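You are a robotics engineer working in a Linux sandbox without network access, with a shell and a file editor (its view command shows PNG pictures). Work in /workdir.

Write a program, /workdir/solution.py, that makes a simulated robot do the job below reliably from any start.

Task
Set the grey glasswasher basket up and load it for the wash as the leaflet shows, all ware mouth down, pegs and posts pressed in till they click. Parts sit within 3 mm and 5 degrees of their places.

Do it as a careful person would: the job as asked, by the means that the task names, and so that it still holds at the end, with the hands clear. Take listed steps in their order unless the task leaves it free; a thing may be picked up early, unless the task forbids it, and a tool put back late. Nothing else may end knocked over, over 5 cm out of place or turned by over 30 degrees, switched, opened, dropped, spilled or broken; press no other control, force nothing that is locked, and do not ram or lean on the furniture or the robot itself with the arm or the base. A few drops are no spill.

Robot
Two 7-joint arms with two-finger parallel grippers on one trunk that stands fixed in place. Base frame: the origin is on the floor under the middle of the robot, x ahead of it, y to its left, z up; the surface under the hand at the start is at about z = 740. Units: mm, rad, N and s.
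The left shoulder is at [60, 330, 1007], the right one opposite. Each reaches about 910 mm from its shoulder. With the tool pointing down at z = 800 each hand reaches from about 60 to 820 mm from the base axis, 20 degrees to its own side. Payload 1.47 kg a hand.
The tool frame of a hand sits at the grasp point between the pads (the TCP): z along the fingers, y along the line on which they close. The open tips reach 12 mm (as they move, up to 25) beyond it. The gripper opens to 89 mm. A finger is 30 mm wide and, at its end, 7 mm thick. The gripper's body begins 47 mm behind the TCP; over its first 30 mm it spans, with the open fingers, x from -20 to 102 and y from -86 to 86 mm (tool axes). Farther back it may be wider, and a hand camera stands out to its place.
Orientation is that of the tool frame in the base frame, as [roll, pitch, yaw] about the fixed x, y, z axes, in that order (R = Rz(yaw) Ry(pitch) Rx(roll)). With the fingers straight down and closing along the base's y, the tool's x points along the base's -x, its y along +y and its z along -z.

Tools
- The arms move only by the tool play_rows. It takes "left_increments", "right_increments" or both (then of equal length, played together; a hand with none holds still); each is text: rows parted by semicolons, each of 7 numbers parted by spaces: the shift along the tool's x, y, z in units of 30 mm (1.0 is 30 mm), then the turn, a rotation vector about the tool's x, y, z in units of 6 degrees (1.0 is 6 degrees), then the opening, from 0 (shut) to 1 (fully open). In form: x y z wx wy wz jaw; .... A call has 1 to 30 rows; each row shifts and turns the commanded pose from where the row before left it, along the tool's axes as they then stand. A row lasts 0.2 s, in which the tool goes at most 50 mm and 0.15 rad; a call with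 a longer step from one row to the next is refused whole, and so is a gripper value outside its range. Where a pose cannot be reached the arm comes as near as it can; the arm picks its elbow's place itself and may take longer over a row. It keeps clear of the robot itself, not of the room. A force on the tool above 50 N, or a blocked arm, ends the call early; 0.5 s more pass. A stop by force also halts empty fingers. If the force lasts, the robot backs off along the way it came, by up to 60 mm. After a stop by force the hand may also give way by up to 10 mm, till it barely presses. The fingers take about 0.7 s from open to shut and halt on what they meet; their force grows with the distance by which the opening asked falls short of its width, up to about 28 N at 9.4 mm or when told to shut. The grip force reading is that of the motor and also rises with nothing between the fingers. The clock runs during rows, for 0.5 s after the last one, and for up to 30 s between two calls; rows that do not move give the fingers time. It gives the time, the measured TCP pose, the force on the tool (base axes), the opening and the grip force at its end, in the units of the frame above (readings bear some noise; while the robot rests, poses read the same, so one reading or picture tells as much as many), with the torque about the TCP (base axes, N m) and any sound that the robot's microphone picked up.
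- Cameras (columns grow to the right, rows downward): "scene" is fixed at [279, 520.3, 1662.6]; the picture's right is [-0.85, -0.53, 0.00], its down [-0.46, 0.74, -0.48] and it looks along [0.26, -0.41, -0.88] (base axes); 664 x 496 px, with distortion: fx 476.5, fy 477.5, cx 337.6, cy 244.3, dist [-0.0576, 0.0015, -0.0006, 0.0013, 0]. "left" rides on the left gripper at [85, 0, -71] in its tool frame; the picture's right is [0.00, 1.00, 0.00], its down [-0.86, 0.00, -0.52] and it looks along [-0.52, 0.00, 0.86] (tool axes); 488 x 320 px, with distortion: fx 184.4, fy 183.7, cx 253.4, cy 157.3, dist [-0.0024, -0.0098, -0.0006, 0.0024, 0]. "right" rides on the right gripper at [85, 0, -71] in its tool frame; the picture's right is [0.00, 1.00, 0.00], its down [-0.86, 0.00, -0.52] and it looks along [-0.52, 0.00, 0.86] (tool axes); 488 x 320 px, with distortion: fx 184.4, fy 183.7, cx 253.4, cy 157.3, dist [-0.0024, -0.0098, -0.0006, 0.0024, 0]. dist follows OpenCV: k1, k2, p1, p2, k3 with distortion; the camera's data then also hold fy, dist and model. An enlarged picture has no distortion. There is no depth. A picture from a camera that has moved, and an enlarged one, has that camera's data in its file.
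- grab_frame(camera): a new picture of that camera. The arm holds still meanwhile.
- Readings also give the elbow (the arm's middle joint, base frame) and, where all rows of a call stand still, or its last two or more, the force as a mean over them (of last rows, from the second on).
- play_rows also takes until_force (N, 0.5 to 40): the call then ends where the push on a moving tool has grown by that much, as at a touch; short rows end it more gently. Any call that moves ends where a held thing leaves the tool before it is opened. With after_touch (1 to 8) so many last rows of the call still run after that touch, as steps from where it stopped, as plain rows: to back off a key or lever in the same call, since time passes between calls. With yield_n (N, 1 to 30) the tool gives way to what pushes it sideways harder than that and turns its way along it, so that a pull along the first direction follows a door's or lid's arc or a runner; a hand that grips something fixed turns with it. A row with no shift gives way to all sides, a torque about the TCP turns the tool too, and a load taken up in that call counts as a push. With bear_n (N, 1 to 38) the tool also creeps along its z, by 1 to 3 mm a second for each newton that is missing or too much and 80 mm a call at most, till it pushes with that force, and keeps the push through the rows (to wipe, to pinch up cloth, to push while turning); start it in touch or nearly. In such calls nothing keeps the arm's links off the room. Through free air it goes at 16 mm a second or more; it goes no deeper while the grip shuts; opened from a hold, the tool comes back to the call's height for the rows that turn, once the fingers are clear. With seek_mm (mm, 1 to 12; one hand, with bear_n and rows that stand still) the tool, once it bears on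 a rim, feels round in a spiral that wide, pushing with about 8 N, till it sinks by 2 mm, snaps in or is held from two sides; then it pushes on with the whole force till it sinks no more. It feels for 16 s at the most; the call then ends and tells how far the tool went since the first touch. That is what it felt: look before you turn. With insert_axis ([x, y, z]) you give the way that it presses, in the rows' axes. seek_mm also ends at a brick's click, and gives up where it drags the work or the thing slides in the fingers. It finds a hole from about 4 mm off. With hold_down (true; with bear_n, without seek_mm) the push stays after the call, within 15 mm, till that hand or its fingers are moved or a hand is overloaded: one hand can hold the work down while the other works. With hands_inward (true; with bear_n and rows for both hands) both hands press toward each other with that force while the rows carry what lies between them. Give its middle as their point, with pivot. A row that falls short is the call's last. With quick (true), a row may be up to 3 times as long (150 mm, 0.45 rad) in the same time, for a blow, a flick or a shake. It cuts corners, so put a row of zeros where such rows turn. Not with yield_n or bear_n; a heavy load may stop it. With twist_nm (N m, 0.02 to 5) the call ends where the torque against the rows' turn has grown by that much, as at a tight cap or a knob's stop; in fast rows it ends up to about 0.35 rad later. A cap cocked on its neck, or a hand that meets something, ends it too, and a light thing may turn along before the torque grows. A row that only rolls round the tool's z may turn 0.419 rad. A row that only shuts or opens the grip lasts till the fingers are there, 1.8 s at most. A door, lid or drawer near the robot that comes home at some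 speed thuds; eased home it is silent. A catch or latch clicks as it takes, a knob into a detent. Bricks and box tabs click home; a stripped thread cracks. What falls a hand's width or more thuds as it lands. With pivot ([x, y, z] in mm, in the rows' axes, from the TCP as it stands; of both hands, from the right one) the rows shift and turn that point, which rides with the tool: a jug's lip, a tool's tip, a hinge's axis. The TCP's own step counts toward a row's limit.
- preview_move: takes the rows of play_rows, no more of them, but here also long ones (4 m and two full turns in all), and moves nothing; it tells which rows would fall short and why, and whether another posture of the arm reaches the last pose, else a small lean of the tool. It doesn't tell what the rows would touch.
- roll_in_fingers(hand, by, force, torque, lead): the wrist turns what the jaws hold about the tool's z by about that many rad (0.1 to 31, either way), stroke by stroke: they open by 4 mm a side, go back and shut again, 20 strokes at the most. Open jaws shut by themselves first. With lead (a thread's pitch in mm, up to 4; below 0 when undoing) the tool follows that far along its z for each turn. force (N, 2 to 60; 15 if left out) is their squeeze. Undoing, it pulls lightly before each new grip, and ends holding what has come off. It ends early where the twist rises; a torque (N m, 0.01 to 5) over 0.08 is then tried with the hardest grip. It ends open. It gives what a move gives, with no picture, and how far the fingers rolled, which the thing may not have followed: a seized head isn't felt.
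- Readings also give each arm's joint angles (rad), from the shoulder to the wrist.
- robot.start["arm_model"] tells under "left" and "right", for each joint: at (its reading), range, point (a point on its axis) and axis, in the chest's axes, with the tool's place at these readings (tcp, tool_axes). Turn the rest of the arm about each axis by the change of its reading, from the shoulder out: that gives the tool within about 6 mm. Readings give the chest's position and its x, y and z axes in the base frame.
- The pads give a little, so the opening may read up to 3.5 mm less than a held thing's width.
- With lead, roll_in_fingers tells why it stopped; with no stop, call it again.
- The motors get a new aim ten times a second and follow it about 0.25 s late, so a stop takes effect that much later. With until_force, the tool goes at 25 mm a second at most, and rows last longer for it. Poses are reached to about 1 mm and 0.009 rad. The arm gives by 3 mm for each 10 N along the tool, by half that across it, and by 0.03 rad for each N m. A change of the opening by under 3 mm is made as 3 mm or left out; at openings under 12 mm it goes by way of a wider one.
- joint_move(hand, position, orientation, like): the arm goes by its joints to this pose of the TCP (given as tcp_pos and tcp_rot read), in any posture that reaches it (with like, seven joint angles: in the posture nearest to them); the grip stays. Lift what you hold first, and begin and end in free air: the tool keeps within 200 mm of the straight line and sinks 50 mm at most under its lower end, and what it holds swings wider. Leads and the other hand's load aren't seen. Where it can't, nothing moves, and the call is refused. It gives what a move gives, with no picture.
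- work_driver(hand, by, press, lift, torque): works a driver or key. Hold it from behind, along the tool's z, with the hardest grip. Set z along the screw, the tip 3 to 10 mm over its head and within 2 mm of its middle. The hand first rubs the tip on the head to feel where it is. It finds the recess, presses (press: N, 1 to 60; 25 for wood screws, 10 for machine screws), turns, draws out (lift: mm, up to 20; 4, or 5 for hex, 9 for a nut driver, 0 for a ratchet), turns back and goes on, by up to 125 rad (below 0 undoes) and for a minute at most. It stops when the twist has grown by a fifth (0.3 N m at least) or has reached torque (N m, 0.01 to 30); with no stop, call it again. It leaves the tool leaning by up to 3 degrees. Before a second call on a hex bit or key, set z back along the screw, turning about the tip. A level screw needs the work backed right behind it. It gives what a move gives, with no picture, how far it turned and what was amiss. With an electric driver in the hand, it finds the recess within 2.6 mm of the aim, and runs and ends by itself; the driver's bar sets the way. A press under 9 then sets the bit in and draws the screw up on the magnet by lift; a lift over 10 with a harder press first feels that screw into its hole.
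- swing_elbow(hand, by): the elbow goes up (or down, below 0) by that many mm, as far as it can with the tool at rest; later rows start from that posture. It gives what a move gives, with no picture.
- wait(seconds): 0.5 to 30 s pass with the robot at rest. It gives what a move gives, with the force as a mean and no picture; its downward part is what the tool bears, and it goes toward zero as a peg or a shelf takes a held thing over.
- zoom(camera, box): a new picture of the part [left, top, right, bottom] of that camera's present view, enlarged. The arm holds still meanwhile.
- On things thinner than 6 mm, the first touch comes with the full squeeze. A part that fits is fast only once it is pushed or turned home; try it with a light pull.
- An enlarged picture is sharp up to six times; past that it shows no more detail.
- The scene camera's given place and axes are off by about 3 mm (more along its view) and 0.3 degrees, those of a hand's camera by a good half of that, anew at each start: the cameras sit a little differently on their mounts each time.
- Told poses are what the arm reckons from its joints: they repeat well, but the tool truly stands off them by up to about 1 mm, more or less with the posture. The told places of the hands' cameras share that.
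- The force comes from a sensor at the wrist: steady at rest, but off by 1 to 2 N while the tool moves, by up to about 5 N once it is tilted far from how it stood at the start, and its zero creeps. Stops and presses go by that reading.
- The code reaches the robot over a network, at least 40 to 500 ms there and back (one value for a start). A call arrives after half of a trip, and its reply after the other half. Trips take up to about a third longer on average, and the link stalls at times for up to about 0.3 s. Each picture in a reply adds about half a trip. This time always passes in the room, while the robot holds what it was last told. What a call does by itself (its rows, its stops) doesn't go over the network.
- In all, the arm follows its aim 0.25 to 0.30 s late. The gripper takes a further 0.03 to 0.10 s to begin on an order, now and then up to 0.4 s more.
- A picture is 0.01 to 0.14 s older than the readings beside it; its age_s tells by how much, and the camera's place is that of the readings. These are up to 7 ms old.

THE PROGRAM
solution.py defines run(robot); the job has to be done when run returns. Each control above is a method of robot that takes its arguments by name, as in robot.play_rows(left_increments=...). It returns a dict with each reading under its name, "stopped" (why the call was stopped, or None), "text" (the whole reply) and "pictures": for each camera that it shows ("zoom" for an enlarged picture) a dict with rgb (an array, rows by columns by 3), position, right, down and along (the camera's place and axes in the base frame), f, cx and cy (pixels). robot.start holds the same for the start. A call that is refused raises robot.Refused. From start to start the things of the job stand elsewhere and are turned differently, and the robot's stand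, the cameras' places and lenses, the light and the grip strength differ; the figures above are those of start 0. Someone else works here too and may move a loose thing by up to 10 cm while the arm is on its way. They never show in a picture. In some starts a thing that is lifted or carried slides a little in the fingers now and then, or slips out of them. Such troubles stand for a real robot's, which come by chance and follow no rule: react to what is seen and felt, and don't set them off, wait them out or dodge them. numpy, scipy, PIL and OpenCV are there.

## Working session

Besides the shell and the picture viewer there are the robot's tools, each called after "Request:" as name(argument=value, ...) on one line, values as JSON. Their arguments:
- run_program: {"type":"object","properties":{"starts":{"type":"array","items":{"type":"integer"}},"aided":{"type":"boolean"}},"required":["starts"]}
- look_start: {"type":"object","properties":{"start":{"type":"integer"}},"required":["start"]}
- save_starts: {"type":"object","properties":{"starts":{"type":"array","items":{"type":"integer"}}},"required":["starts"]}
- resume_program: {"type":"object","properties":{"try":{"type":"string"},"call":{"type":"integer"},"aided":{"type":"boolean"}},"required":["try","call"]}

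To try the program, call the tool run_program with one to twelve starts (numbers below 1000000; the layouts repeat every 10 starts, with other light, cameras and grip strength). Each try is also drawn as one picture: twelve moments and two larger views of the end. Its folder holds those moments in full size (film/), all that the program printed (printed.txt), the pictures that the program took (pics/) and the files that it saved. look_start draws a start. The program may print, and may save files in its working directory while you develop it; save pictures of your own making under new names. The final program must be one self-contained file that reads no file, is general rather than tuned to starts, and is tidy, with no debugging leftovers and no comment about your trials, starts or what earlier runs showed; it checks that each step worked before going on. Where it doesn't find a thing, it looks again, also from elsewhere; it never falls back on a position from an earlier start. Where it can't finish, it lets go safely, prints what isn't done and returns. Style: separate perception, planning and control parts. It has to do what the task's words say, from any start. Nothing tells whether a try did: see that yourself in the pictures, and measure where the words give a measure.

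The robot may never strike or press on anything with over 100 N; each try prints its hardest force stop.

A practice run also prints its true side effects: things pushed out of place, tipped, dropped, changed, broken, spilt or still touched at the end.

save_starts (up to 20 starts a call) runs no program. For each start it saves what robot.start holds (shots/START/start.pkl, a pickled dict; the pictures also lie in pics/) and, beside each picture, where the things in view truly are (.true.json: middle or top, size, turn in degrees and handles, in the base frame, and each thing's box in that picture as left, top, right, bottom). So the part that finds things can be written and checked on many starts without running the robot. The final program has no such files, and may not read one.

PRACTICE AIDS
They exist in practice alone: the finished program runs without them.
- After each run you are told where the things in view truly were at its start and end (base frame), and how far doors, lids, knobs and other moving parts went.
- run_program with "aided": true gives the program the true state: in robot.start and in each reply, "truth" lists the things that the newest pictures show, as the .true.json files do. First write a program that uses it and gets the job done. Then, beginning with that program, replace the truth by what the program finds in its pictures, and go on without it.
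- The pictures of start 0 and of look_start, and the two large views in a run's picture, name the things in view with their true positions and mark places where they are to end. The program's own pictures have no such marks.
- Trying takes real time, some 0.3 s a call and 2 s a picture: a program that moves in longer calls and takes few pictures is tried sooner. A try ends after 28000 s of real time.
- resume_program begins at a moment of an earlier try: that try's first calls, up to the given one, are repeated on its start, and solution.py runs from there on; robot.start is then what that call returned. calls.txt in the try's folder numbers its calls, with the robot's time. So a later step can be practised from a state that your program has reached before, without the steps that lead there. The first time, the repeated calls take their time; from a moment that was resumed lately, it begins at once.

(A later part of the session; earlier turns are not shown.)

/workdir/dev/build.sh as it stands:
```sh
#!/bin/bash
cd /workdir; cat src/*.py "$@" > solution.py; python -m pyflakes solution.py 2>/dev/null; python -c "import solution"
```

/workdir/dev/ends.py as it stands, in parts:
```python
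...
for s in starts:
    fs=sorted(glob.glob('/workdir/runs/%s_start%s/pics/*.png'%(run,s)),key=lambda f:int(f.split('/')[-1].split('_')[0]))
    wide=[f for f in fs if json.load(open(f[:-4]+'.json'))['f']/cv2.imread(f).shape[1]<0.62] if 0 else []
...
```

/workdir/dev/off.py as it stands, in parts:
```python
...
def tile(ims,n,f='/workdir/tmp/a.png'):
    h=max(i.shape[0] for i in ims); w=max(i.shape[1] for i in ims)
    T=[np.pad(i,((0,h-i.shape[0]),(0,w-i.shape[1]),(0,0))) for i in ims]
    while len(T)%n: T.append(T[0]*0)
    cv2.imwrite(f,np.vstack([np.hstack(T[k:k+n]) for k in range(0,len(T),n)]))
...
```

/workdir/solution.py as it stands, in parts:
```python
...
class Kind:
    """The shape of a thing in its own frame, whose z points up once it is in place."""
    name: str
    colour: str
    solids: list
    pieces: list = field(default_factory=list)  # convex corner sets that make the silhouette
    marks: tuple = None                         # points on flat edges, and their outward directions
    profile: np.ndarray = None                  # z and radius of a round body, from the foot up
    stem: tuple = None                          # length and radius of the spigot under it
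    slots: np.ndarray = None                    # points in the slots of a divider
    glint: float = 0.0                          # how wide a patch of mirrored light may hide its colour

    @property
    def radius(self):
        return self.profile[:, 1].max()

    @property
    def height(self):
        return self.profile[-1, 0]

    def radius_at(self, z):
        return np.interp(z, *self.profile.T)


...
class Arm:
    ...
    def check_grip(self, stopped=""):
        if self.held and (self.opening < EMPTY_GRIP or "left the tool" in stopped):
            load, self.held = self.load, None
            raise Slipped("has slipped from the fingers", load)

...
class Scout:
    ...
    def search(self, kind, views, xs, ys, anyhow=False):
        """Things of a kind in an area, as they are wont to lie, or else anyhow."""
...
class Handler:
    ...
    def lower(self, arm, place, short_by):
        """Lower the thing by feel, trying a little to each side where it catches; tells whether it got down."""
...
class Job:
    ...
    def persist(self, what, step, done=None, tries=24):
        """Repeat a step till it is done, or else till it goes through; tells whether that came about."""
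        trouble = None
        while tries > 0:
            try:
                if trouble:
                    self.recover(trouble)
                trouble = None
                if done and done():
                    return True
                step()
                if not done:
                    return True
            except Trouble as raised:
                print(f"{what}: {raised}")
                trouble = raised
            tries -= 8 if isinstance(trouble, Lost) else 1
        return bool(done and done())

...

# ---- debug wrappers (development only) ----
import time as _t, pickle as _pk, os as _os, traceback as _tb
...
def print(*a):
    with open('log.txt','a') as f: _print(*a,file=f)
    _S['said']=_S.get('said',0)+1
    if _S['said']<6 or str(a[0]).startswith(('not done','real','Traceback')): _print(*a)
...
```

```bash
cd /workdir; for f in 032_start81 032_start87 031_start70; do n=$(grep -n "did not come between" runs/$f/log.txt | cut -d: -f1); sed -n "$((n-12)),$((n+1))p" runs/$f/log.txt | cut -c1-220; grep -n "> pick" runs/$f/log.txt | awk -F: -v n=$n '$1>n' | head -1 | cut -c1-220; echo; done
```

```text
[  705 #391]   fit r205 [v110 v111] -> <green peg [ 362.2 -202.6  749.3] ax[-0.48  0.88  0.04] yaw29.5 s0.93>  
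[  705 #391]   refit_spigot r206 [v110 v111] -> <green peg [ 362.2 -202.6  749.2] ax[-0.48  0.88  0.04] yaw29.4 s0.93>  
[  705 #391]   laid_flat r207 [v110 v111] -> <green peg [ 362.3 -202.6  748.7] ax[-0.49  0.87  0.  ] yaw29.4 s0.91>  
[  705 #391]  plan_pick r208 green peg -> [6.90 <G p[ -3.8 -21.7   4.4] z[0.17 0.95 0.26] w18.0/31.0 c0.15>]  (96s)
[  705 #391]  plan_pick r209 green peg -> [3.88 <G p[ -3.3 -18.6 -18. ] z[0.17 0.98 0.  ] w7.7/13.7 c0.80>]  (82s)
[  705 #391]  > pick <green peg [ 362.3 -202.7  749.5] ax[-0.48  0.88  0.03] yaw29.2 s0.94> [v110 v111] <G p[ -3.3 -18.6 -18. ] z[0.17 0.98 0.  ] w7.7/13.7 c0.80> left
[  745 #395]   fit r210 [v110 v111 v112] -> <green peg [ 362.5 -202.5  749.9] ax[-0.47  0.88  0.03] yaw28.5 s0.95>  
[  745 #395]   fit r211 [v112] -> <green peg [ 362.5 -202.4  749.9] ax[-0.47  0.88  0.03] yaw28.5 s0.95>  
[  750 #397]     ~ play_rows stopped in row 14 (left hand): the force on the tool changed by as much as was asked; the commanded pose now lies on the row's line, as far along as the tool got
[  752 #398]     ~ play_rows stopped in row 3 (left hand): the force on the tool changed by as much as was asked; the commanded pose now lies on the row's line, as far along as the tool got
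[  752 #398]   feel  left [ -1.62   0.02 -29.96] 4 -> 24.43 of 30.0 f4 F=[ 0.  -0.4  0.7] q=[ 0.75  0.84  0.39  1.44 -0.3   0.95  0.13] (4s)
[  753 #399]   take  left -> False w=13.4 F=[ 0.6 -0.5  0.5] (7s)
green peg: the green peg did not come between the fingers
[  753 #399]  > look_round <green peg [ 362.3 -202.7  749.5] ax[-0.48  0.88  0.03] yaw29.2 s0.94>
338:[  780 #410]  > pick <green peg [ 360.9 -202.3  748.2] ax[-0.47  0.88 -0.01] yaw28.3 s0.99> [v116 v117] <G p[ -3.3 -18.6 -18. ] z[0.17 0.98 0.  ] w7.7/13.7 c0.80> left

[  634 #346]   find_round r189 orange peg [v100 v101] [-491.38 -371.38] 8 -> [<orange peg [ 439.3 -422.2  748.9] ax[-0.46 -0.89  0.01] yaw-27.6 s0.98>]  
[  634 #346]   find_round r190 post [v100 v101] [-491.38 -371.38] -> [<post [ 422.9 -459.   817.8] ax[-0.15 -0.04 -0.99] yaw-0.6 s0.47> <post [ 353.9 -517.9  760. ] ax[ 0.67  0.65 -0.36] yaw-45.9 s0.46> <post [ 333.9 -38
[  634 #346]   fit r191 [v100 v101] -> <orange peg [ 439.3 -422.2  748.9] ax[-0.47 -0.89  0.  ] yaw-27.8 s0.99>  
[  634 #346]   refit_spigot r192 [v100 v101] -> <orange peg [ 439.3 -422.2  748.9] ax[-0.46 -0.89  0.  ] yaw-27.7 s0.99>  
[  634 #346]   laid_flat r193 [v100 v101] -> <orange peg [ 439.4 -422.2  749.3] ax[-0.47 -0.88 -0.  ] yaw-28.0 s0.98>  
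[  634 #346]  plan_pick r194 orange peg -> [7.02 <G p[ 3.3 18.8 15.5] z[-0.17 -0.98  0.  ] w18.0/31.0 c0.00>]  (32s)
[  634 #346]  plan_pick r195 orange peg -> [11.61 <G p[-2.9 21.4  3.7] z[ 0.59 -0.78  0.22] w34.8/38.8 c0.82 ROUGH>]  (4s)
[  634 #346]  > pick <orange peg [ 439.3 -422.2  748.9] ax[-0.46 -0.89  0.01] yaw-27.6 s0.98> [v100 v101] <G p[ 3.3 18.8 15.5] z[-0.17 -0.98  0.  ] w18.0/31.0 c0.00> right
[  672 #349]   fit r196 [v100 v101 v102] -> <orange peg [ 439.3 -422.1  749.3] ax[-0.46 -0.89 -0.  ] yaw-27.3 s0.99>  
[  672 #349]   fit r197 [v102] -> <orange peg [ 439.2 -422.4  750.2] ax[-0.46 -0.89 -0.01] yaw-27.2 s0.99>  
[  679 #353]   feel  right [ -0.31   0.25 -30.  ] 4 -> 30.40 of 30.0 f4 F=[ 0.4  0.3 -0.2] q=[-0.97  0.19  0.66  2.54 -0.24  0.47  1.93] (3s)
[  683 #356]   take  right -> False w=30.8 F=[ 0.2  0.4 -0.5] (8s)
orange peg: the orange peg did not come between the fingers
[  683 #356]  > look_round <orange peg [ 439.3 -422.2  748.9] ax[-0.46 -0.89  0.01] yaw-27.6 s0.98>
301:[  704 #367]  > pick <orange peg [ 515.2 -458.4  748.2] ax[-1.    0.07  0.04] yaw102.8 s0.94> [v106 v107] <G p[-21.   -3.7 -18. ] z[0.98 0.17 0.  ] w7.7/20.7 c0.80> right

[  624 #316]   refit_spigot r170 [v88 v89] -> <post [ 306.8 -131.7  753.2] ax[ 0.7  -0.66  0.27] yaw44.2 s0.58>  
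[  624 #316]   refit_spigot r171 [v88 v89] -> <post [ 337.2 -208.6  789.9] ax[0.22 0.97 0.08] yaw-12.2 s0.52>  
[  624 #316]   fit r172 [v88 v89] -> <orange peg [ 395.8 -200.7  749.1] ax[0.11 0.99 0.03] yaw-6.7 s0.95>  
[  624 #316]   refit_spigot r173 [v88 v89] -> <orange peg [ 395.8 -200.7  749.2] ax[0.11 0.99 0.03] yaw-6.8 s0.96>  
[  624 #316]   laid_flat r174 [v88 v89] -> <orange peg [ 395.8 -200.7  748.9] ax[0.11 0.99 0.  ] yaw-6.4 s0.91>  
[  624 #316]  plan_pick r175 orange peg -> [2.53 <G p[  3.7 -21.  -18. ] z[-0.17  0.98  0.  ] w7.7/20.7 c0.65>]  (30s)
[  624 #316]  plan_pick r176 orange peg -> [2.44 <G p[ -0.  -18.9 -18. ] z[0. 1. 0.] w7.7/20.7 c0.30>]  (31s)
[  624 #316]  > pick <orange peg [ 395.9 -200.8  749.6] ax[ 0.11  0.99 -0.  ] yaw-6.4 s0.96> [v88 v89] <G p[ -0.  -18.9 -18. ] z[0. 1. 0.] w7.7/20.7 c0.30> left
[  665 #320]   fit r177 [v88 v89 v90] -> <orange peg [ 395.5 -200.6  749.5] ax[0.11 0.99 0.01] yaw-6.1 s0.95>  
[  665 #320]   support r178 [v90] -> 0.93  
[  673 #324]   feel  left [  0.03   0.38 -30.  ] 4 -> 30.71 of 30.0 f4 F=[-0.3  0.6 -0.6] q=[ 0.67  0.91  0.52  1.39 -0.5   0.99 -0.39] (2s)
[  677 #327]   take  left -> False w=20.9 F=[-0.5  0.6 -0.8] (8s)
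orange peg: the orange peg did not come between the fingers
[  677 #327]  > look_round <orange peg [ 395.9 -200.8  749.6] ax[ 0.11  0.99 -0.  ] yaw-6.4 s0.96>
283:[  703 #338]  > pick <orange peg [ 400.  -137.9  749.6] ax[-0.55  0.84 -0.01] yaw33.1 s0.98> [v94 v95] <G p[ -0.  -22.   12.4] z[0.   0.97 0.26] w18.0/31.0 c0.15> left
```

```bash
cd /workdir/dev; cat > e22.py <<'E'
import re,glob,numpy as np
for f in sorted(glob.glob('/workdir/runs/*/log.txt')):
    name=f.split('/')[-2]
    if 'inj' in open(f.replace('log.txt','solution.py')).read().lower().split('# ---- debug')[-1]: continue
    L=open(f).read().split('\n'); b=None; tk=None; what=''
    for i,l in enumerate(L):
        m=re.search(r'<basket \[([-\d. ]+)\]',l)
        if m: b=np.array(m.group(1).split(),float)
        m=re.match(r'\[ *(\d+) #\d+\] +take +(\w+) -> True',l)
        if m: tk=int(m.group(1)); took=what
        m=re.match(r'\[ *(\d+) #\d+\] +> (pick|hand_over|seat|lay_down|mend)',l)
        if m: what=m.group(2)
        if 'has slipped from' in l:
            t=int(re.match(r'\[ *(\d+)',L[i-1]).group(1)); m=re.search(r'look_round <[a-z ]+\[([-\d. ]+)\]',' '.join(L[i+1:i+4]))
            p=(np.array(m.group(1).split(),float)-b).round() if m else 'in place'
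            print(name,l.split(': the ')[1].split(' has')[0],took,what,'dt',t-tk,p,'FAIL'*any(x.startswith('not done') for x in L))
E
python e22.py
```

```text
021_start55 green glass pick seat dt 4 [ -8. 182.  55.] 
021_start55 post pick hand_over dt 8 [-135. -271.  100.] 
021_start56 cross divider pick seat dt 4 [ 127. -283.   83.] 
021_start58 amber glass pick seat dt 14 in place FAIL
031_start70 post pick hand_over dt 5 [-100. -240.   69.] 
031_start72 cross divider pick seat dt 3 [ 130. -283.   35.] FAIL
031_start72 post pick pick dt 2 [ 200. -345.  -16.] FAIL
031_start72 post pick hand_over dt 6 [ 189. -266.   71.] FAIL
031_start75 post pick pick dt 2 [-141.  -20.  -15.] 
031_start78 cross divider pick seat dt 4 [  82. -283.   88.] 
031_start78 red beaker mend mend dt 4 in place 
032_start80 post pick hand_over dt 9 [   6. -254.   94.] 
```

View /workdir/runs/032_start81/film.png

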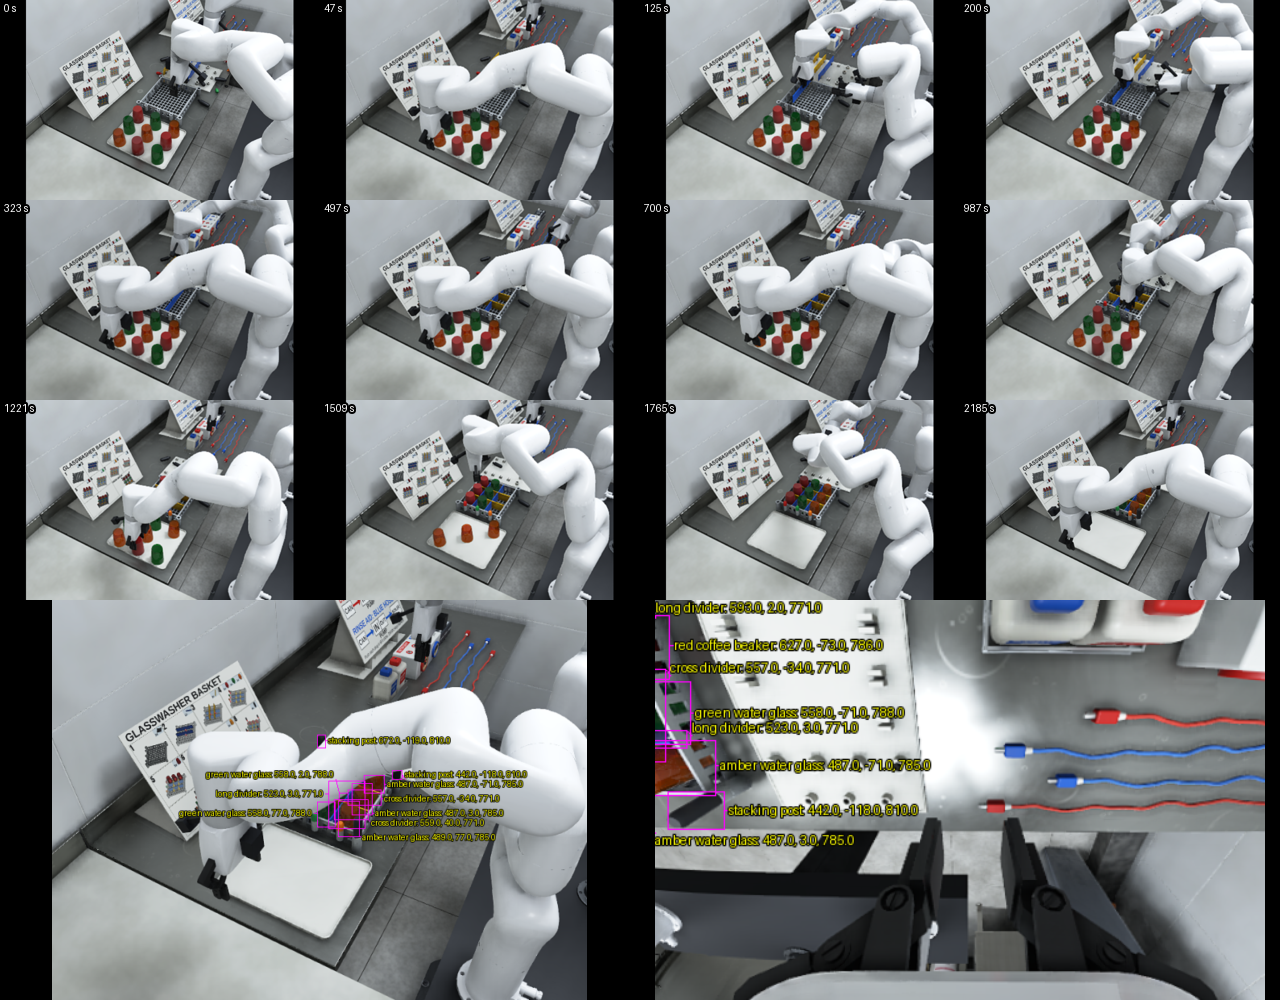

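```bash
cd /workdir; for s in 82 87 89; do n=$(grep -n "> mend" runs/032_start$s/log.txt | cut -d: -f1); sed -n "$((n-14)),$((n+12))p" runs/032_start$s/log.txt | grep "measure \|mend" | grep -v " [01]\.[0-9]mm" | cut -c1-170; sed -n "$n,$((n+12))p" runs/032_start$s/log.txt | grep "measure " | cut -c1-170; done; cd dev; cat > e23.py <<'E'
from off import *
ims=[]
for d in sorted(glob.glob('/workdir/runs/%s_start*/'%sys.argv[1])):
    f=sorted(glob.glob(d+'pics/*.png'),key=lambda f:int(f.split('/')[-1].split('_')[0]))[-2]
    im=cv2.imread(f); im=cv2.resize(im,(440,289)); cv2.putText(im,d.split('start')[-1][:-1],(5,22),0,0.8,(255,0,255),2); ims.append(im)
tile(ims,4)
E
PYTHONPATH=.:$PYTHONPATH python e23.py 032
```

```text
[ 1412 #691]   measure  left green glass [v195 v196] -> None ERR [ 0.52 -2.04 -0.  ] 2.1mm 0.0deg s0.68 clicks 3 
[ 1430 #699]  > mend left green glass
[ 1447 #707]   measure  left green glass [v199 v200 v201] -> None ERR [-0.28 -1.21 -0.1 ] 1.2mm 0.0deg s0.62 clicks 3 
[ 1495 #765]   measure  right green glass [v215 v216] -> None ERR [ 0.01  2.47 -0.04] 2.5mm 0.0deg s0.59 clicks 3 
[ 1495 #765]  > mend right green glass
[ 1510 #773]   measure  right green glass [v217 v218 v219] -> None ERR [ 0.66  1.09 -0.12] 1.3mm 0.0deg s0.66 clicks 3 
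[ 1186 #595]   measure  left green glass [v164 v165] -> None ERR [ 0.06 -3.15  0.08] 3.2mm 0.0deg s0.74 clicks 3 
[ 1199 #602]  > mend left green glass
[ 1208 #608]   measure  left green glass [v168 v169 v170] -> None ERR [-0.01 -3.06 -0.08] 3.1mm 0.0deg s0.61 clicks 3 
[ 1208 #608]   measure  left green glass [v168 v169 v170] -> None ERR [-0.01 -3.06 -0.08] 3.1mm 0.0deg s0.61 clicks 3 
```

View /workdir/tmp/a.png

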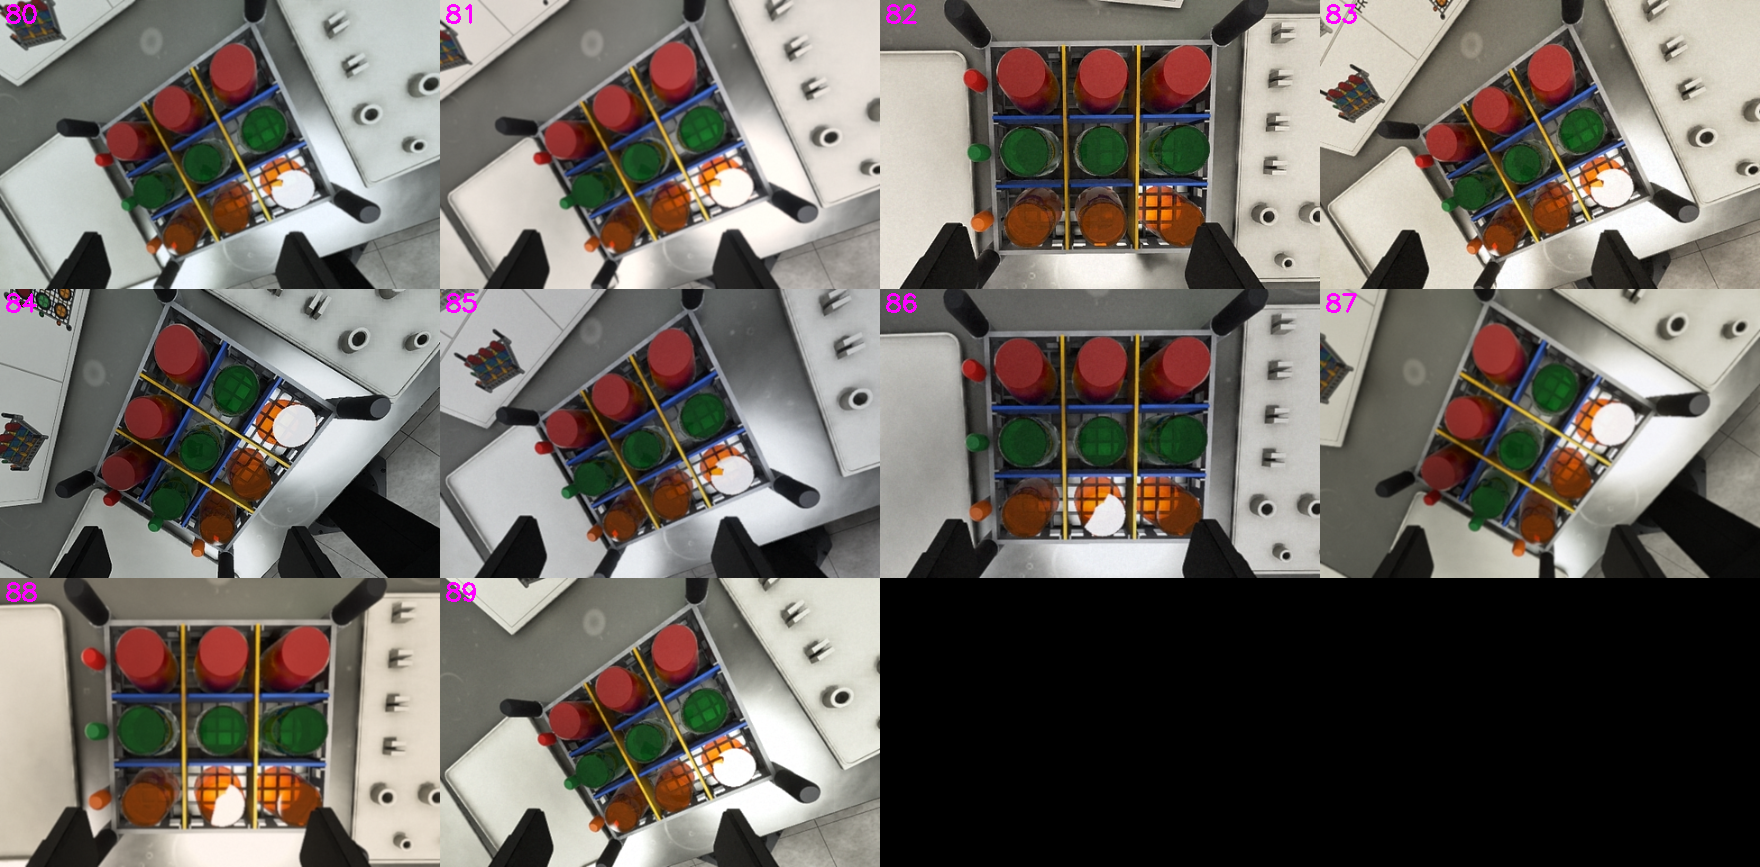

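```bash
cd /workdir; n=$(grep -n "> mend" runs/032_start89/log.txt | cut -d: -f1); sed -n "$((n-22)),$((n))p" runs/032_start89/log.txt | cut -c1-190
```

```text
[ 1154 #572]   feel  left [ -0.02  -0.02 -30.  ] 4 -> 29.40 of 30.0 f4 F=[ 0.5 -0.1  0.2] q=[-0.   -0.02 -0.05  2.54 -0.01  0.63 -0.11] (3s)
[ 1156 #573]   take  left -> True w=48.3 F=[0.4 0.2 0.3] (8s)
[ 1158 #574]   feel  left [ 0.  0. 24.] 4 -> 24.40 of 24.0 f20 F=[ 0.5  0.  -0.8] q=[-0.   -0.08 -0.05  2.52 -0.01  0.71 -0.11] (3s)
[ 1158 #574]  plan_place r310 left green glass -> [0.04 <T [555.   75.4 827.4] z[ 0.  0. -1.] x[ 0.64 -0.77  0.  ]>]  
[ 1158 #574]  > seat left left green glass <T [555.   75.4 827.4] z[ 0.  0. -1.] x[ 0.64 -0.77  0.  ]>
[ 1168 #579]   register r311 -> 0.32  
[ 1168 #579]   register r312 -> 1.90  
[ 1168 #579]   find_in_hand r313 [v158 v159] -> <green glass [555.3  74.5 838.3] ax[-0. -0.  1.] yaw-59.9 s0.79>  
[ 1170 #582]   register r314 -> 0.50  
[ 1170 #582]   register r315 -> 1.79  
[ 1170 #582]   find_in_hand r316 [v160 v161] -> <green glass [555.3  79.4 802.6] ax[ 0.01 -0.08  1.  ] yaw-59.4 s0.79>  
[ 1174 #587]   register r317 -> 0.40  
[ 1174 #587]   register r318 -> 1.60  
[ 1174 #587]   find_in_hand r319 [v162 v163] -> <green glass [554.6  74.5 801.6] ax[0. 0. 1.] yaw-59.6 s0.68>  
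[ 1180 #588]   feel  left [ -0.    -0.   -50.44] 5 -> 49.60 of 50.4 f5 F=[ 0.4  0.1 -0.8] q=[ 0.25  0.43  0.22  1.91 -0.04  0.78 -0.39] (8s)
[ 1186 #595]   register r320 -> 0.41  
[ 1186 #595]   register r321 -> 1.76  
[ 1186 #595]   fit_on_floor r322 [v164 v165] -> <green glass [555.   72.1 748.2] ax[ 0. -0.  1.] yaw-0.2 s0.74>  
[ 1186 #595]   measure  left green glass [v164 v165] -> None ERR [ 0.06 -3.15  0.08] 3.2mm 0.0deg s0.74 clicks 3 
[ 1191 #597]  > check_basket
[ 1199 #602]   fit r323 [v166 v167] -> <basket [555.    1.4 790. ] ax[ 0. -0.  1.] yaw-0.1 s0.91>  
[ 1199 #602]   fit r324 [v166 v167] -> <basket [554.9   1.4 789.9] ax[0. 0. 1.] yaw-0.1 s0.91>  
[ 1199 #602]  > mend left green glass
```

```bash
cd /workdir; dev/build.sh; awk 'length>120{print FILENAME": "FNR}' solution.py; wc -l solution.py; grep -n "open(\|pickle\|truth\|start [0-9]\|TODO\|debug" solution.py; sed -n 1,40p solution.py; python - <<'E'
import re
s=open('/workdir/solution.py').read()
for n in set(re.findall(r'def (\w+)\(',s))|set(re.findall(r'^\s*([A-Z_]{3,}) = ',s,re.M)):
    if len(re.findall(r'\b'+n+r'\b',s))<2: print('unused',n)
E
```

```text
2854 solution.py
"""Set the glasswasher basket up and load it as its leaflet shows.

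The file has five parts: geometry, the things of the job, perception, planning
and control, followed by the job itself. Units are mm, N and rad; a pose is a
4 x 4 matrix in the robot's base frame unless its name says otherwise.
"""
import copy
import itertools
from contextlib import contextmanager
from dataclasses import dataclass, field, replace
from functools import cached_property, lru_cache

import cv2
import numpy as np
from scipy import ndimage
from scipy.spatial.transform import Rotation

# =============================================================================
# Geometry
# =============================================================================

X, Y, Z = np.eye(3)
DEG = np.pi / 180


def unit(vector):
    vector = np.asarray(vector, float)
    return vector / np.maximum(np.linalg.norm(vector, axis=-1, keepdims=True), 1e-12)


def turn(rotvec):
    """Rotation matrix of a rotation vector."""
    return cv2.Rodrigues(np.asarray(rotvec, float))[0]


def rotvec_of(matrix):
    return Rotation.from_matrix(matrix).as_rotvec()


def angle_between(a, b):
unused CAMERA_AXIS
```

```bash
cd /workdir; sed -i '/^CAMERA_AXIS = /d' src/20_things.py; tail -c 200 src/20_things.py | cat -A | tail -4; grep -rn CAMERA_AXIS dev/*.py | head -3; dev/build.sh; python -m pycodestyle --max-line-length=120 solution.py 2>&1 | head; python - <<'E'
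s=open('/workdir/solution.py').read()
print(s.count('\n\n\n\n'), s.endswith('\n'))
E
```

```text
$
OPEN_FINGERS = Thing(open_fingers_kind(), make_pose(axes=turn(X * np.pi / 2)))$
$
$
python3.13: No module named pycodestyle
0 True
```

Request:
run_program(starts=[90,91,92,93,94,95,96,97,98,99])

```text
start 90: the program ran to its end; ended at 1818 s after 922 calls; force stops 0; side effects: none; picture: runs/033_start90/film.png
truly, at the start (base frame, mm): 
truly, at the end (base frame, mm): long divider middle [590.0, 100.0, 771.0], turned -90.0 degrees; cross divider middle [555.0, 137.0, 771.0], turned 180.0 degrees; long divider middle [520.0, 100.0, 771.0], turned -90.0 degrees; cross divider middle [555.0, 63.0, 771.0], turned 180.0 degrees; amber water glass middle [485.0, 27.0, 785.0], turned 90.0 degrees; amber water glass middle [485.0, 174.0, 785.0], turned 137.0 degrees; amber water glass middle [486.0, 101.0, 785.0], turned 76.0 degrees; green water glass middle [555.0, 174.0, 788.0], turned 47.0 degrees; green water glass middle [555.0, 100.0, 788.0], turned 94.0 degrees; green water glass middle [554.0, 27.0, 788.0], turned 67.0 degrees; red coffee beaker middle [625.0, 101.0, 786.0], turned 62.0 degrees; red coffee beaker middle [625.0, 27.0, 786.0], turned 65.0 degrees; red coffee beaker middle [625.0, 174.0, 786.0], turned 38.0 degrees; stacking post middle [440.0, 221.0, 810.0], turned -163.0 degrees; stacking post middle [670.0, -21.0, 810.0], turned -78.0 degrees; stacking post middle [440.0, -21.0, 810.0], turned -176.0 degrees

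start 91: the program ran to its end; ended at 2111 s after 997 calls; force stops 0; side effects: none; picture: runs/033_start91/film.png
truly, at the start (base frame, mm): 
truly, at the end (base frame, mm): long divider middle [590.0, 0.0, 771.0], turned -90.0 degrees; cross divider middle [555.0, 38.0, 771.0], turned 180.0 degrees; long divider middle [520.0, 0.0, 771.0], turned -90.0 degrees; cross divider middle [555.0, -36.0, 771.0], turned 180.0 degrees; amber water glass middle [485.0, 0.0, 785.0], turned 96.0 degrees; amber water glass middle [486.0, 75.0, 785.0], turned 68.0 degrees; amber water glass middle [485.0, -73.0, 785.0], turned 83.0 degrees; green water glass middle [556.0, 74.0, 788.0], turned 39.0 degrees; green water glass middle [556.0, 1.0, 788.0], turned 116.0 degrees; green water glass middle [557.0, -74.0, 788.0], turned 77.0 degrees; red coffee beaker middle [625.0, -73.0, 786.0], turned 64.0 degrees; red coffee beaker middle [624.0, 0.0, 786.0], turned 71.0 degrees; red coffee beaker middle [626.0, 74.0, 786.0], turned 58.0 degrees; stacking post middle [440.0, 122.0, 810.0], turned 145.0 degrees; stacking post middle [670.0, 121.0, 810.0], turned -112.0 degrees; stacking post middle [440.0, -120.0, 810.0], turned -156.0 degrees
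far long divider: the long divider has slipped from the fingers
middle green glass: the green glass has slipped from the fingers
middle green glass: the green glass is not in its place

start 92: the program ran to its end; ended at 2229 s after 1053 calls; force stops 0; side effects: none; picture: runs/033_start92/film.png
truly, at the start (base frame, mm): 
truly, at the end (base frame, mm): long divider middle [590.0, -48.0, 771.0], turned -90.0 degrees; cross divider middle [555.0, -11.0, 771.0], turned 0.0 degrees; long divider middle [520.0, -48.0, 771.0], turned -90.0 degrees; cross divider middle [555.0, -85.0, 771.0], turned 0.0 degrees; amber water glass middle [485.0, -48.0, 785.0], turned 104.0 degrees; amber water glass middle [485.0, 26.0, 785.0], turned 53.0 degrees; amber water glass middle [486.0, -122.0, 785.0], turned 62.0 degrees; green water glass middle [555.0, 26.0, 788.0], turned 52.0 degrees; green water glass middle [555.0, -47.0, 788.0], turned 86.0 degrees; green water glass middle [555.0, -122.0, 788.0], turned 77.0 degrees; red coffee beaker middle [624.0, -47.0, 786.0], turned 89.0 degrees; red coffee beaker middle [624.0, 26.0, 786.0], turned 37.0 degrees; red coffee beaker middle [625.0, -123.0, 786.0], turned 76.0 degrees; stacking post middle [670.0, -169.0, 810.0], turned -36.0 degrees; stacking post middle [440.0, -169.0, 810.0], turned -10.0 degrees; stacking post middle [440.0, 73.0, 810.0], turned 125.0 degrees
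far long divider: the long divider has slipped from the fingers
near long divider: the left hand did not get there
near long divider: the left hand did not get there
near long divider: the left hand did not get there
near right post: the post has slipped from the fingers
near right post: the post has slipped from the fingers

start 93: the program ran to its end; ended at 2437 s after 1102 calls; force stops 0; side effects: none; picture: runs/033_start93/film.png
truly, at the start (base frame, mm): long divider middle [585.0, -283.0, 771.0], turned -90.0 degrees; cross divider middle [685.0, -283.0, 771.0], turned -90.0 degrees; long divider middle [635.0, -283.0, 771.0], turned -90.0 degrees; cross divider middle [735.0, -283.0, 771.0], turned -90.0 degrees; amber water glass middle [576.0, 284.0, 781.0], turned 92.0 degrees; amber water glass middle [482.0, 200.0, 781.0], turned 92.0 degrees; amber water glass middle [671.0, 367.0, 781.0], turned 92.0 degrees; green water glass middle [476.0, 360.0, 784.0], turned 92.0 degrees; green water glass middle [579.0, 204.0, 784.0], turned 92.0 degrees; green water glass middle [674.0, 287.0, 784.0], turned 92.0 degrees; red coffee beaker middle [479.0, 280.0, 782.0], turned 92.0 degrees; red coffee beaker middle [574.0, 364.0, 782.0], turned 92.0 degrees; red coffee beaker middle [677.0, 208.0, 782.0], turned 92.0 degrees; stacking post middle [496.0, -179.0, 759.0], turned -25.0 degrees; stacking post middle [497.0, -462.0, 751.0], turned -54.0 degrees; stacking post middle [434.0, -151.0, 751.0], turned -136.0 degrees
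truly, at the end (base frame, mm): long divider middle [640.0, 1.0, 771.0], turned -90.0 degrees; cross divider middle [604.0, 38.0, 771.0], turned 180.0 degrees; long divider middle [570.0, 1.0, 771.0], turned -90.0 degrees; cross divider middle [605.0, -36.0, 771.0], turned 180.0 degrees; amber water glass middle [535.0, 75.0, 785.0], turned 48.0 degrees; amber water glass middle [535.0, 1.0, 785.0], turned 99.0 degrees; amber water glass middle [535.0, -74.0, 785.0], turned 68.0 degrees; green water glass middle [605.0, 75.0, 788.0], turned 135.0 degrees; green water glass middle [604.0, -73.0, 788.0], turned 91.0 degrees; green water glass middle [604.0, 1.0, 788.0], turned 90.0 degrees; red coffee beaker middle [674.0, -72.0, 786.0], turned 64.0 degrees; red coffee beaker middle [674.0, 1.0, 786.0], turned 166.0 degrees; red coffee beaker middle [675.0, 75.0, 786.0], turned 60.0 degrees; stacking post middle [720.0, 122.0, 810.0], turned -15.0 degrees; stacking post middle [490.0, -120.0, 810.0], turned -112.0 degrees; stacking post middle [490.0, 122.0, 810.0], turned -169.0 degrees
orange peg: the orange peg is no longer where it was
left green glass: the green glass has slipped from the fingers
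far right post: it did not go in

start 94: the program ran to its end; ended at 1963 s after 934 calls; force stops 0; side effects: none; picture: runs/033_start94/film.png
truly, at the start (base frame, mm): long divider middle [579.0, -272.0, 771.0], turned -88.0 degrees; cross divider middle [679.0, -269.0, 771.0], turned -88.0 degrees; long divider middle [629.0, -271.0, 771.0], turned -88.0 degrees; cross divider middle [729.0, -267.0, 771.0], turned -88.0 degrees; amber water glass middle [579.0, 277.0, 781.0], turned 87.0 degrees; amber water glass middle [476.0, 202.0, 781.0], turned 87.0 degrees; amber water glass middle [681.0, 351.0, 781.0], turned 87.0 degrees; green water glass middle [486.0, 362.0, 784.0], turned 87.0 degrees; green water glass middle [574.0, 197.0, 784.0], turned 87.0 degrees; green water glass middle [677.0, 271.0, 784.0], turned 87.0 degrees; red coffee beaker middle [481.0, 282.0, 782.0], turned 87.0 degrees; red coffee beaker middle [583.0, 357.0, 782.0], turned 87.0 degrees; red coffee beaker middle [672.0, 191.0, 782.0], turned 87.0 degrees; stacking post middle [779.0, -9.0, 751.0], turned 119.0 degrees; stacking post middle [549.0, -279.0, 759.0], turned 1.0 degrees; stacking post middle [443.0, -342.0, 759.0], turned -128.0 degrees
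truly, at the end (base frame, mm): long divider middle [640.0, 1.0, 771.0], turned -90.0 degrees; cross divider middle [604.0, 38.0, 771.0], turned -180.0 degrees; long divider middle [570.0, 1.0, 771.0], turned -90.0 degrees; cross divider middle [605.0, -37.0, 771.0], turned -180.0 degrees; amber water glass middle [535.0, 0.0, 785.0], turned 99.0 degrees; amber water glass middle [534.0, 74.0, 785.0], turned 50.0 degrees; amber water glass middle [535.0, -74.0, 785.0], turned 65.0 degrees; green water glass middle [605.0, 1.0, 788.0], turned 90.0 degrees; green water glass middle [604.0, -73.0, 788.0], turned 79.0 degrees; green water glass middle [604.0, 75.0, 788.0], turned 54.0 degrees; red coffee beaker middle [675.0, -72.0, 786.0], turned 45.0 degrees; red coffee beaker middle [674.0, 75.0, 786.0], turned 37.0 degrees; red coffee beaker middle [675.0, 1.0, 786.0], turned 75.0 degrees; stacking post middle [719.0, 122.0, 810.0], turned -103.0 degrees; stacking post middle [490.0, -121.0, 810.0], turned 173.0 degrees; stacking post middle [489.0, 121.0, 810.0], turned -148.0 degrees

start 95: the program ran to its end; ended at 2023 s after 978 calls; force stops 0; side effects: none; picture: runs/033_start95/film.png
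truly, at the start (base frame, mm): 
truly, at the end (base frame, mm): long divider middle [689.0, 152.0, 771.0], turned -90.0 degrees; cross divider middle [654.0, 189.0, 771.0], turned -180.0 degrees; long divider middle [619.0, 152.0, 771.0], turned -90.0 degrees; cross divider middle [655.0, 115.0, 771.0], turned -180.0 degrees; amber water glass middle [584.0, 152.0, 785.0], turned 78.0 degrees; amber water glass middle [585.0, 78.0, 785.0], turned 88.0 degrees; amber water glass middle [584.0, 226.0, 785.0], turned 12.0 degrees; green water glass middle [655.0, 78.0, 788.0], turned 77.0 degrees; green water glass middle [654.0, 152.0, 788.0], turned 82.0 degrees; green water glass middle [654.0, 225.0, 788.0], turned 121.0 degrees; red coffee beaker middle [724.0, 78.0, 786.0], turned 137.0 degrees; red coffee beaker middle [725.0, 152.0, 786.0], turned 98.0 degrees; red coffee beaker middle [724.0, 226.0, 786.0], turned 46.0 degrees; stacking post middle [769.0, 31.0, 810.0], turned -43.0 degrees; stacking post middle [768.0, 273.0, 810.0], turned -72.0 degrees; stacking post middle [539.0, 31.0, 810.0], turned 46.0 degrees
orange peg: the orange peg has slipped from the fingers
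orange peg: the orange peg has slipped from the fingers
right amber glass: the amber glass has slipped from the fingers

start 96: the program ran to its end; ended at 2220 s after 1062 calls; force stops 0; side effects: none; picture: runs/033_start96/film.png
truly, at the start (base frame, mm): 
truly, at the end (base frame, mm): long divider middle [539.0, 52.0, 771.0], turned -90.0 degrees; cross divider middle [504.0, 89.0, 771.0], turned -180.0 degrees; long divider middle [469.0, 52.0, 771.0], turned -90.0 degrees; cross divider middle [504.0, 15.0, 771.0], turned -180.0 degrees; amber water glass middle [433.0, 126.0, 785.0], turned 128.0 degrees; amber water glass middle [434.0, 52.0, 785.0], turned 62.0 degrees; amber water glass middle [434.0, -22.0, 785.0], turned 75.0 degrees; green water glass middle [503.0, 127.0, 788.0], turned 51.0 degrees; green water glass middle [505.0, 53.0, 788.0], turned 77.0 degrees; green water glass middle [504.0, -21.0, 788.0], turned 76.0 degrees; red coffee beaker middle [574.0, -21.0, 786.0], turned 64.0 degrees; red coffee beaker middle [573.0, 53.0, 786.0], turned 95.0 degrees; red coffee beaker middle [573.0, 128.0, 786.0], turned 91.0 degrees; stacking post middle [388.0, 173.0, 810.0], turned -103.0 degrees; stacking post middle [620.0, -68.0, 810.0], turned -154.0 degrees; stacking post middle [390.0, -69.0, 810.0], turned -130.0 degrees
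red peg: the red peg has slipped from the fingers
right red beaker: the red beaker has slipped from the fingers
middle red beaker: the red beaker is no longer where it was

start 97: the program ran to its end; ended at 2156 s after 1003 calls; force stops 0; side effects: none; picture: runs/033_start97/film.png
truly, at the start (base frame, mm): 
truly, at the end (base frame, mm): long divider middle [640.0, 1.0, 771.0], turned -90.0 degrees; cross divider middle [604.0, 38.0, 771.0], turned 180.0 degrees; long divider middle [570.0, 2.0, 771.0], turned -90.0 degrees; cross divider middle [605.0, -36.0, 771.0], turned -180.0 degrees; amber water glass middle [536.0, 1.0, 785.0], turned 90.0 degrees; amber water glass middle [536.0, 76.0, 785.0], turned 7.0 degrees; amber water glass middle [536.0, -72.0, 785.0], turned 85.0 degrees; green water glass middle [607.0, 76.0, 788.0], turned 47.0 degrees; green water glass middle [605.0, 2.0, 788.0], turned 66.0 degrees; green water glass middle [606.0, -72.0, 788.0], turned 74.0 degrees; red coffee beaker middle [675.0, -72.0, 786.0], turned 69.0 degrees; red coffee beaker middle [675.0, 76.0, 786.0], turned 44.0 degrees; red coffee beaker middle [674.0, 1.0, 786.0], turned -22.0 degrees; stacking post middle [490.0, 123.0, 810.0], turned -166.0 degrees; stacking post middle [720.0, 123.0, 810.0], turned -46.0 degrees; stacking post middle [720.0, -119.0, 810.0], turned 56.0 degrees

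start 98: the program ran to its end; ended at 2407 s after 967 calls; force stops 0; side effects: none; picture: runs/033_start98/film.png
truly, at the start (base frame, mm): 
truly, at the end (base frame, mm): long divider middle [641.0, 150.0, 771.0], turned -90.0 degrees; cross divider middle [606.0, 188.0, 771.0], turned 180.0 degrees; long divider middle [570.0, 150.0, 771.0], turned -90.0 degrees; cross divider middle [605.0, 114.0, 771.0], turned 180.0 degrees; amber water glass middle [536.0, 151.0, 785.0], turned 76.0 degrees; amber water glass middle [535.0, 77.0, 785.0], turned 82.0 degrees; amber water glass middle [535.0, 224.0, 785.0], turned 39.0 degrees; green water glass middle [606.0, 150.0, 788.0], turned 48.0 degrees; green water glass middle [606.0, 77.0, 788.0], turned 82.0 degrees; green water glass middle [606.0, 224.0, 788.0], turned 43.0 degrees; red coffee beaker middle [675.0, 77.0, 786.0], turned 68.0 degrees; red coffee beaker middle [676.0, 151.0, 786.0], turned 60.0 degrees; red coffee beaker middle [675.0, 224.0, 786.0], turned 130.0 degrees; stacking post middle [721.0, 271.0, 810.0], turned 170.0 degrees; stacking post middle [720.0, 29.0, 810.0], turned -38.0 degrees; stacking post middle [491.0, 272.0, 810.0], turned -120.0 degrees
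far long divider: the long divider has slipped from the fingers
middle green glass: the green glass has slipped from the fingers

start 99: the program ran to its end; ended at 2053 s after 1031 calls; force stops 0; side effects: none; picture: runs/033_start99/film.png
truly, at the start (base frame, mm): 
truly, at the end (base frame, mm): long divider middle [590.0, -1.0, 771.0], turned 90.0 degrees; cross divider middle [555.0, 36.0, 771.0], turned 0.0 degrees; long divider middle [520.0, -1.0, 771.0], turned -90.0 degrees; cross divider middle [555.0, -37.0, 771.0], turned 0.0 degrees; amber water glass middle [484.0, -74.0, 785.0], turned 88.0 degrees; amber water glass middle [485.0, 75.0, 785.0], turned 110.0 degrees; amber water glass middle [485.0, -1.0, 785.0], turned 72.0 degrees; green water glass middle [555.0, 73.0, 788.0], turned 51.0 degrees; green water glass middle [555.0, -2.0, 788.0], turned 51.0 degrees; green water glass middle [555.0, -74.0, 788.0], turned 84.0 degrees; red coffee beaker middle [625.0, 74.0, 786.0], turned 3.0 degrees; red coffee beaker middle [625.0, -1.0, 786.0], turned 61.0 degrees; red coffee beaker middle [625.0, -74.0, 786.0], turned 163.0 degrees; stacking post middle [440.0, -122.0, 810.0], turned -100.0 degrees; stacking post middle [670.0, -121.0, 810.0], turned -17.0 degrees; stacking post middle [440.0, 120.0, 810.0], turned 96.0 degrees
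near long divider: the long divider has slipped from the fingers
right red beaker: the red beaker has slipped from the fingers
middle green glass: the green glass has slipped from the fingers
```

```bash
cd /workdir; [ -d src_033 ] || cp -r src src_033; cmp solution.py runs/033_start90/solution.py && echo same; grep -c "slipped" runs/033_start9*/printed.txt; grep -h "not done" runs/033_start9*/printed.txt; ls runs/033_start92; cd dev; PYTHONPATH=.:$PYTHONPATH python e23.py 033; sed -n 1,6p ../runs/033_start92/calls.txt | cut -c1-200
```

```text
same
runs/033_start90/printed.txt:0
runs/033_start91/printed.txt:2
runs/033_start92/printed.txt:3
runs/033_start93/printed.txt:1
runs/033_start94/printed.txt:0
runs/033_start95/printed.txt:3
runs/033_start96/printed.txt:2
runs/033_start97/printed.txt:0
runs/033_start98/printed.txt:2
runs/033_start99/printed.txt:3
calls.txt
film
film.png
pics
printed.txt
solution.py
1 3.1 s joint_move
2 6.6 s joint_move
3 10.1 s play_rows
4 10.2 s zoom
5 10.4 s grab_frame
6 15.6 s play_rows
```

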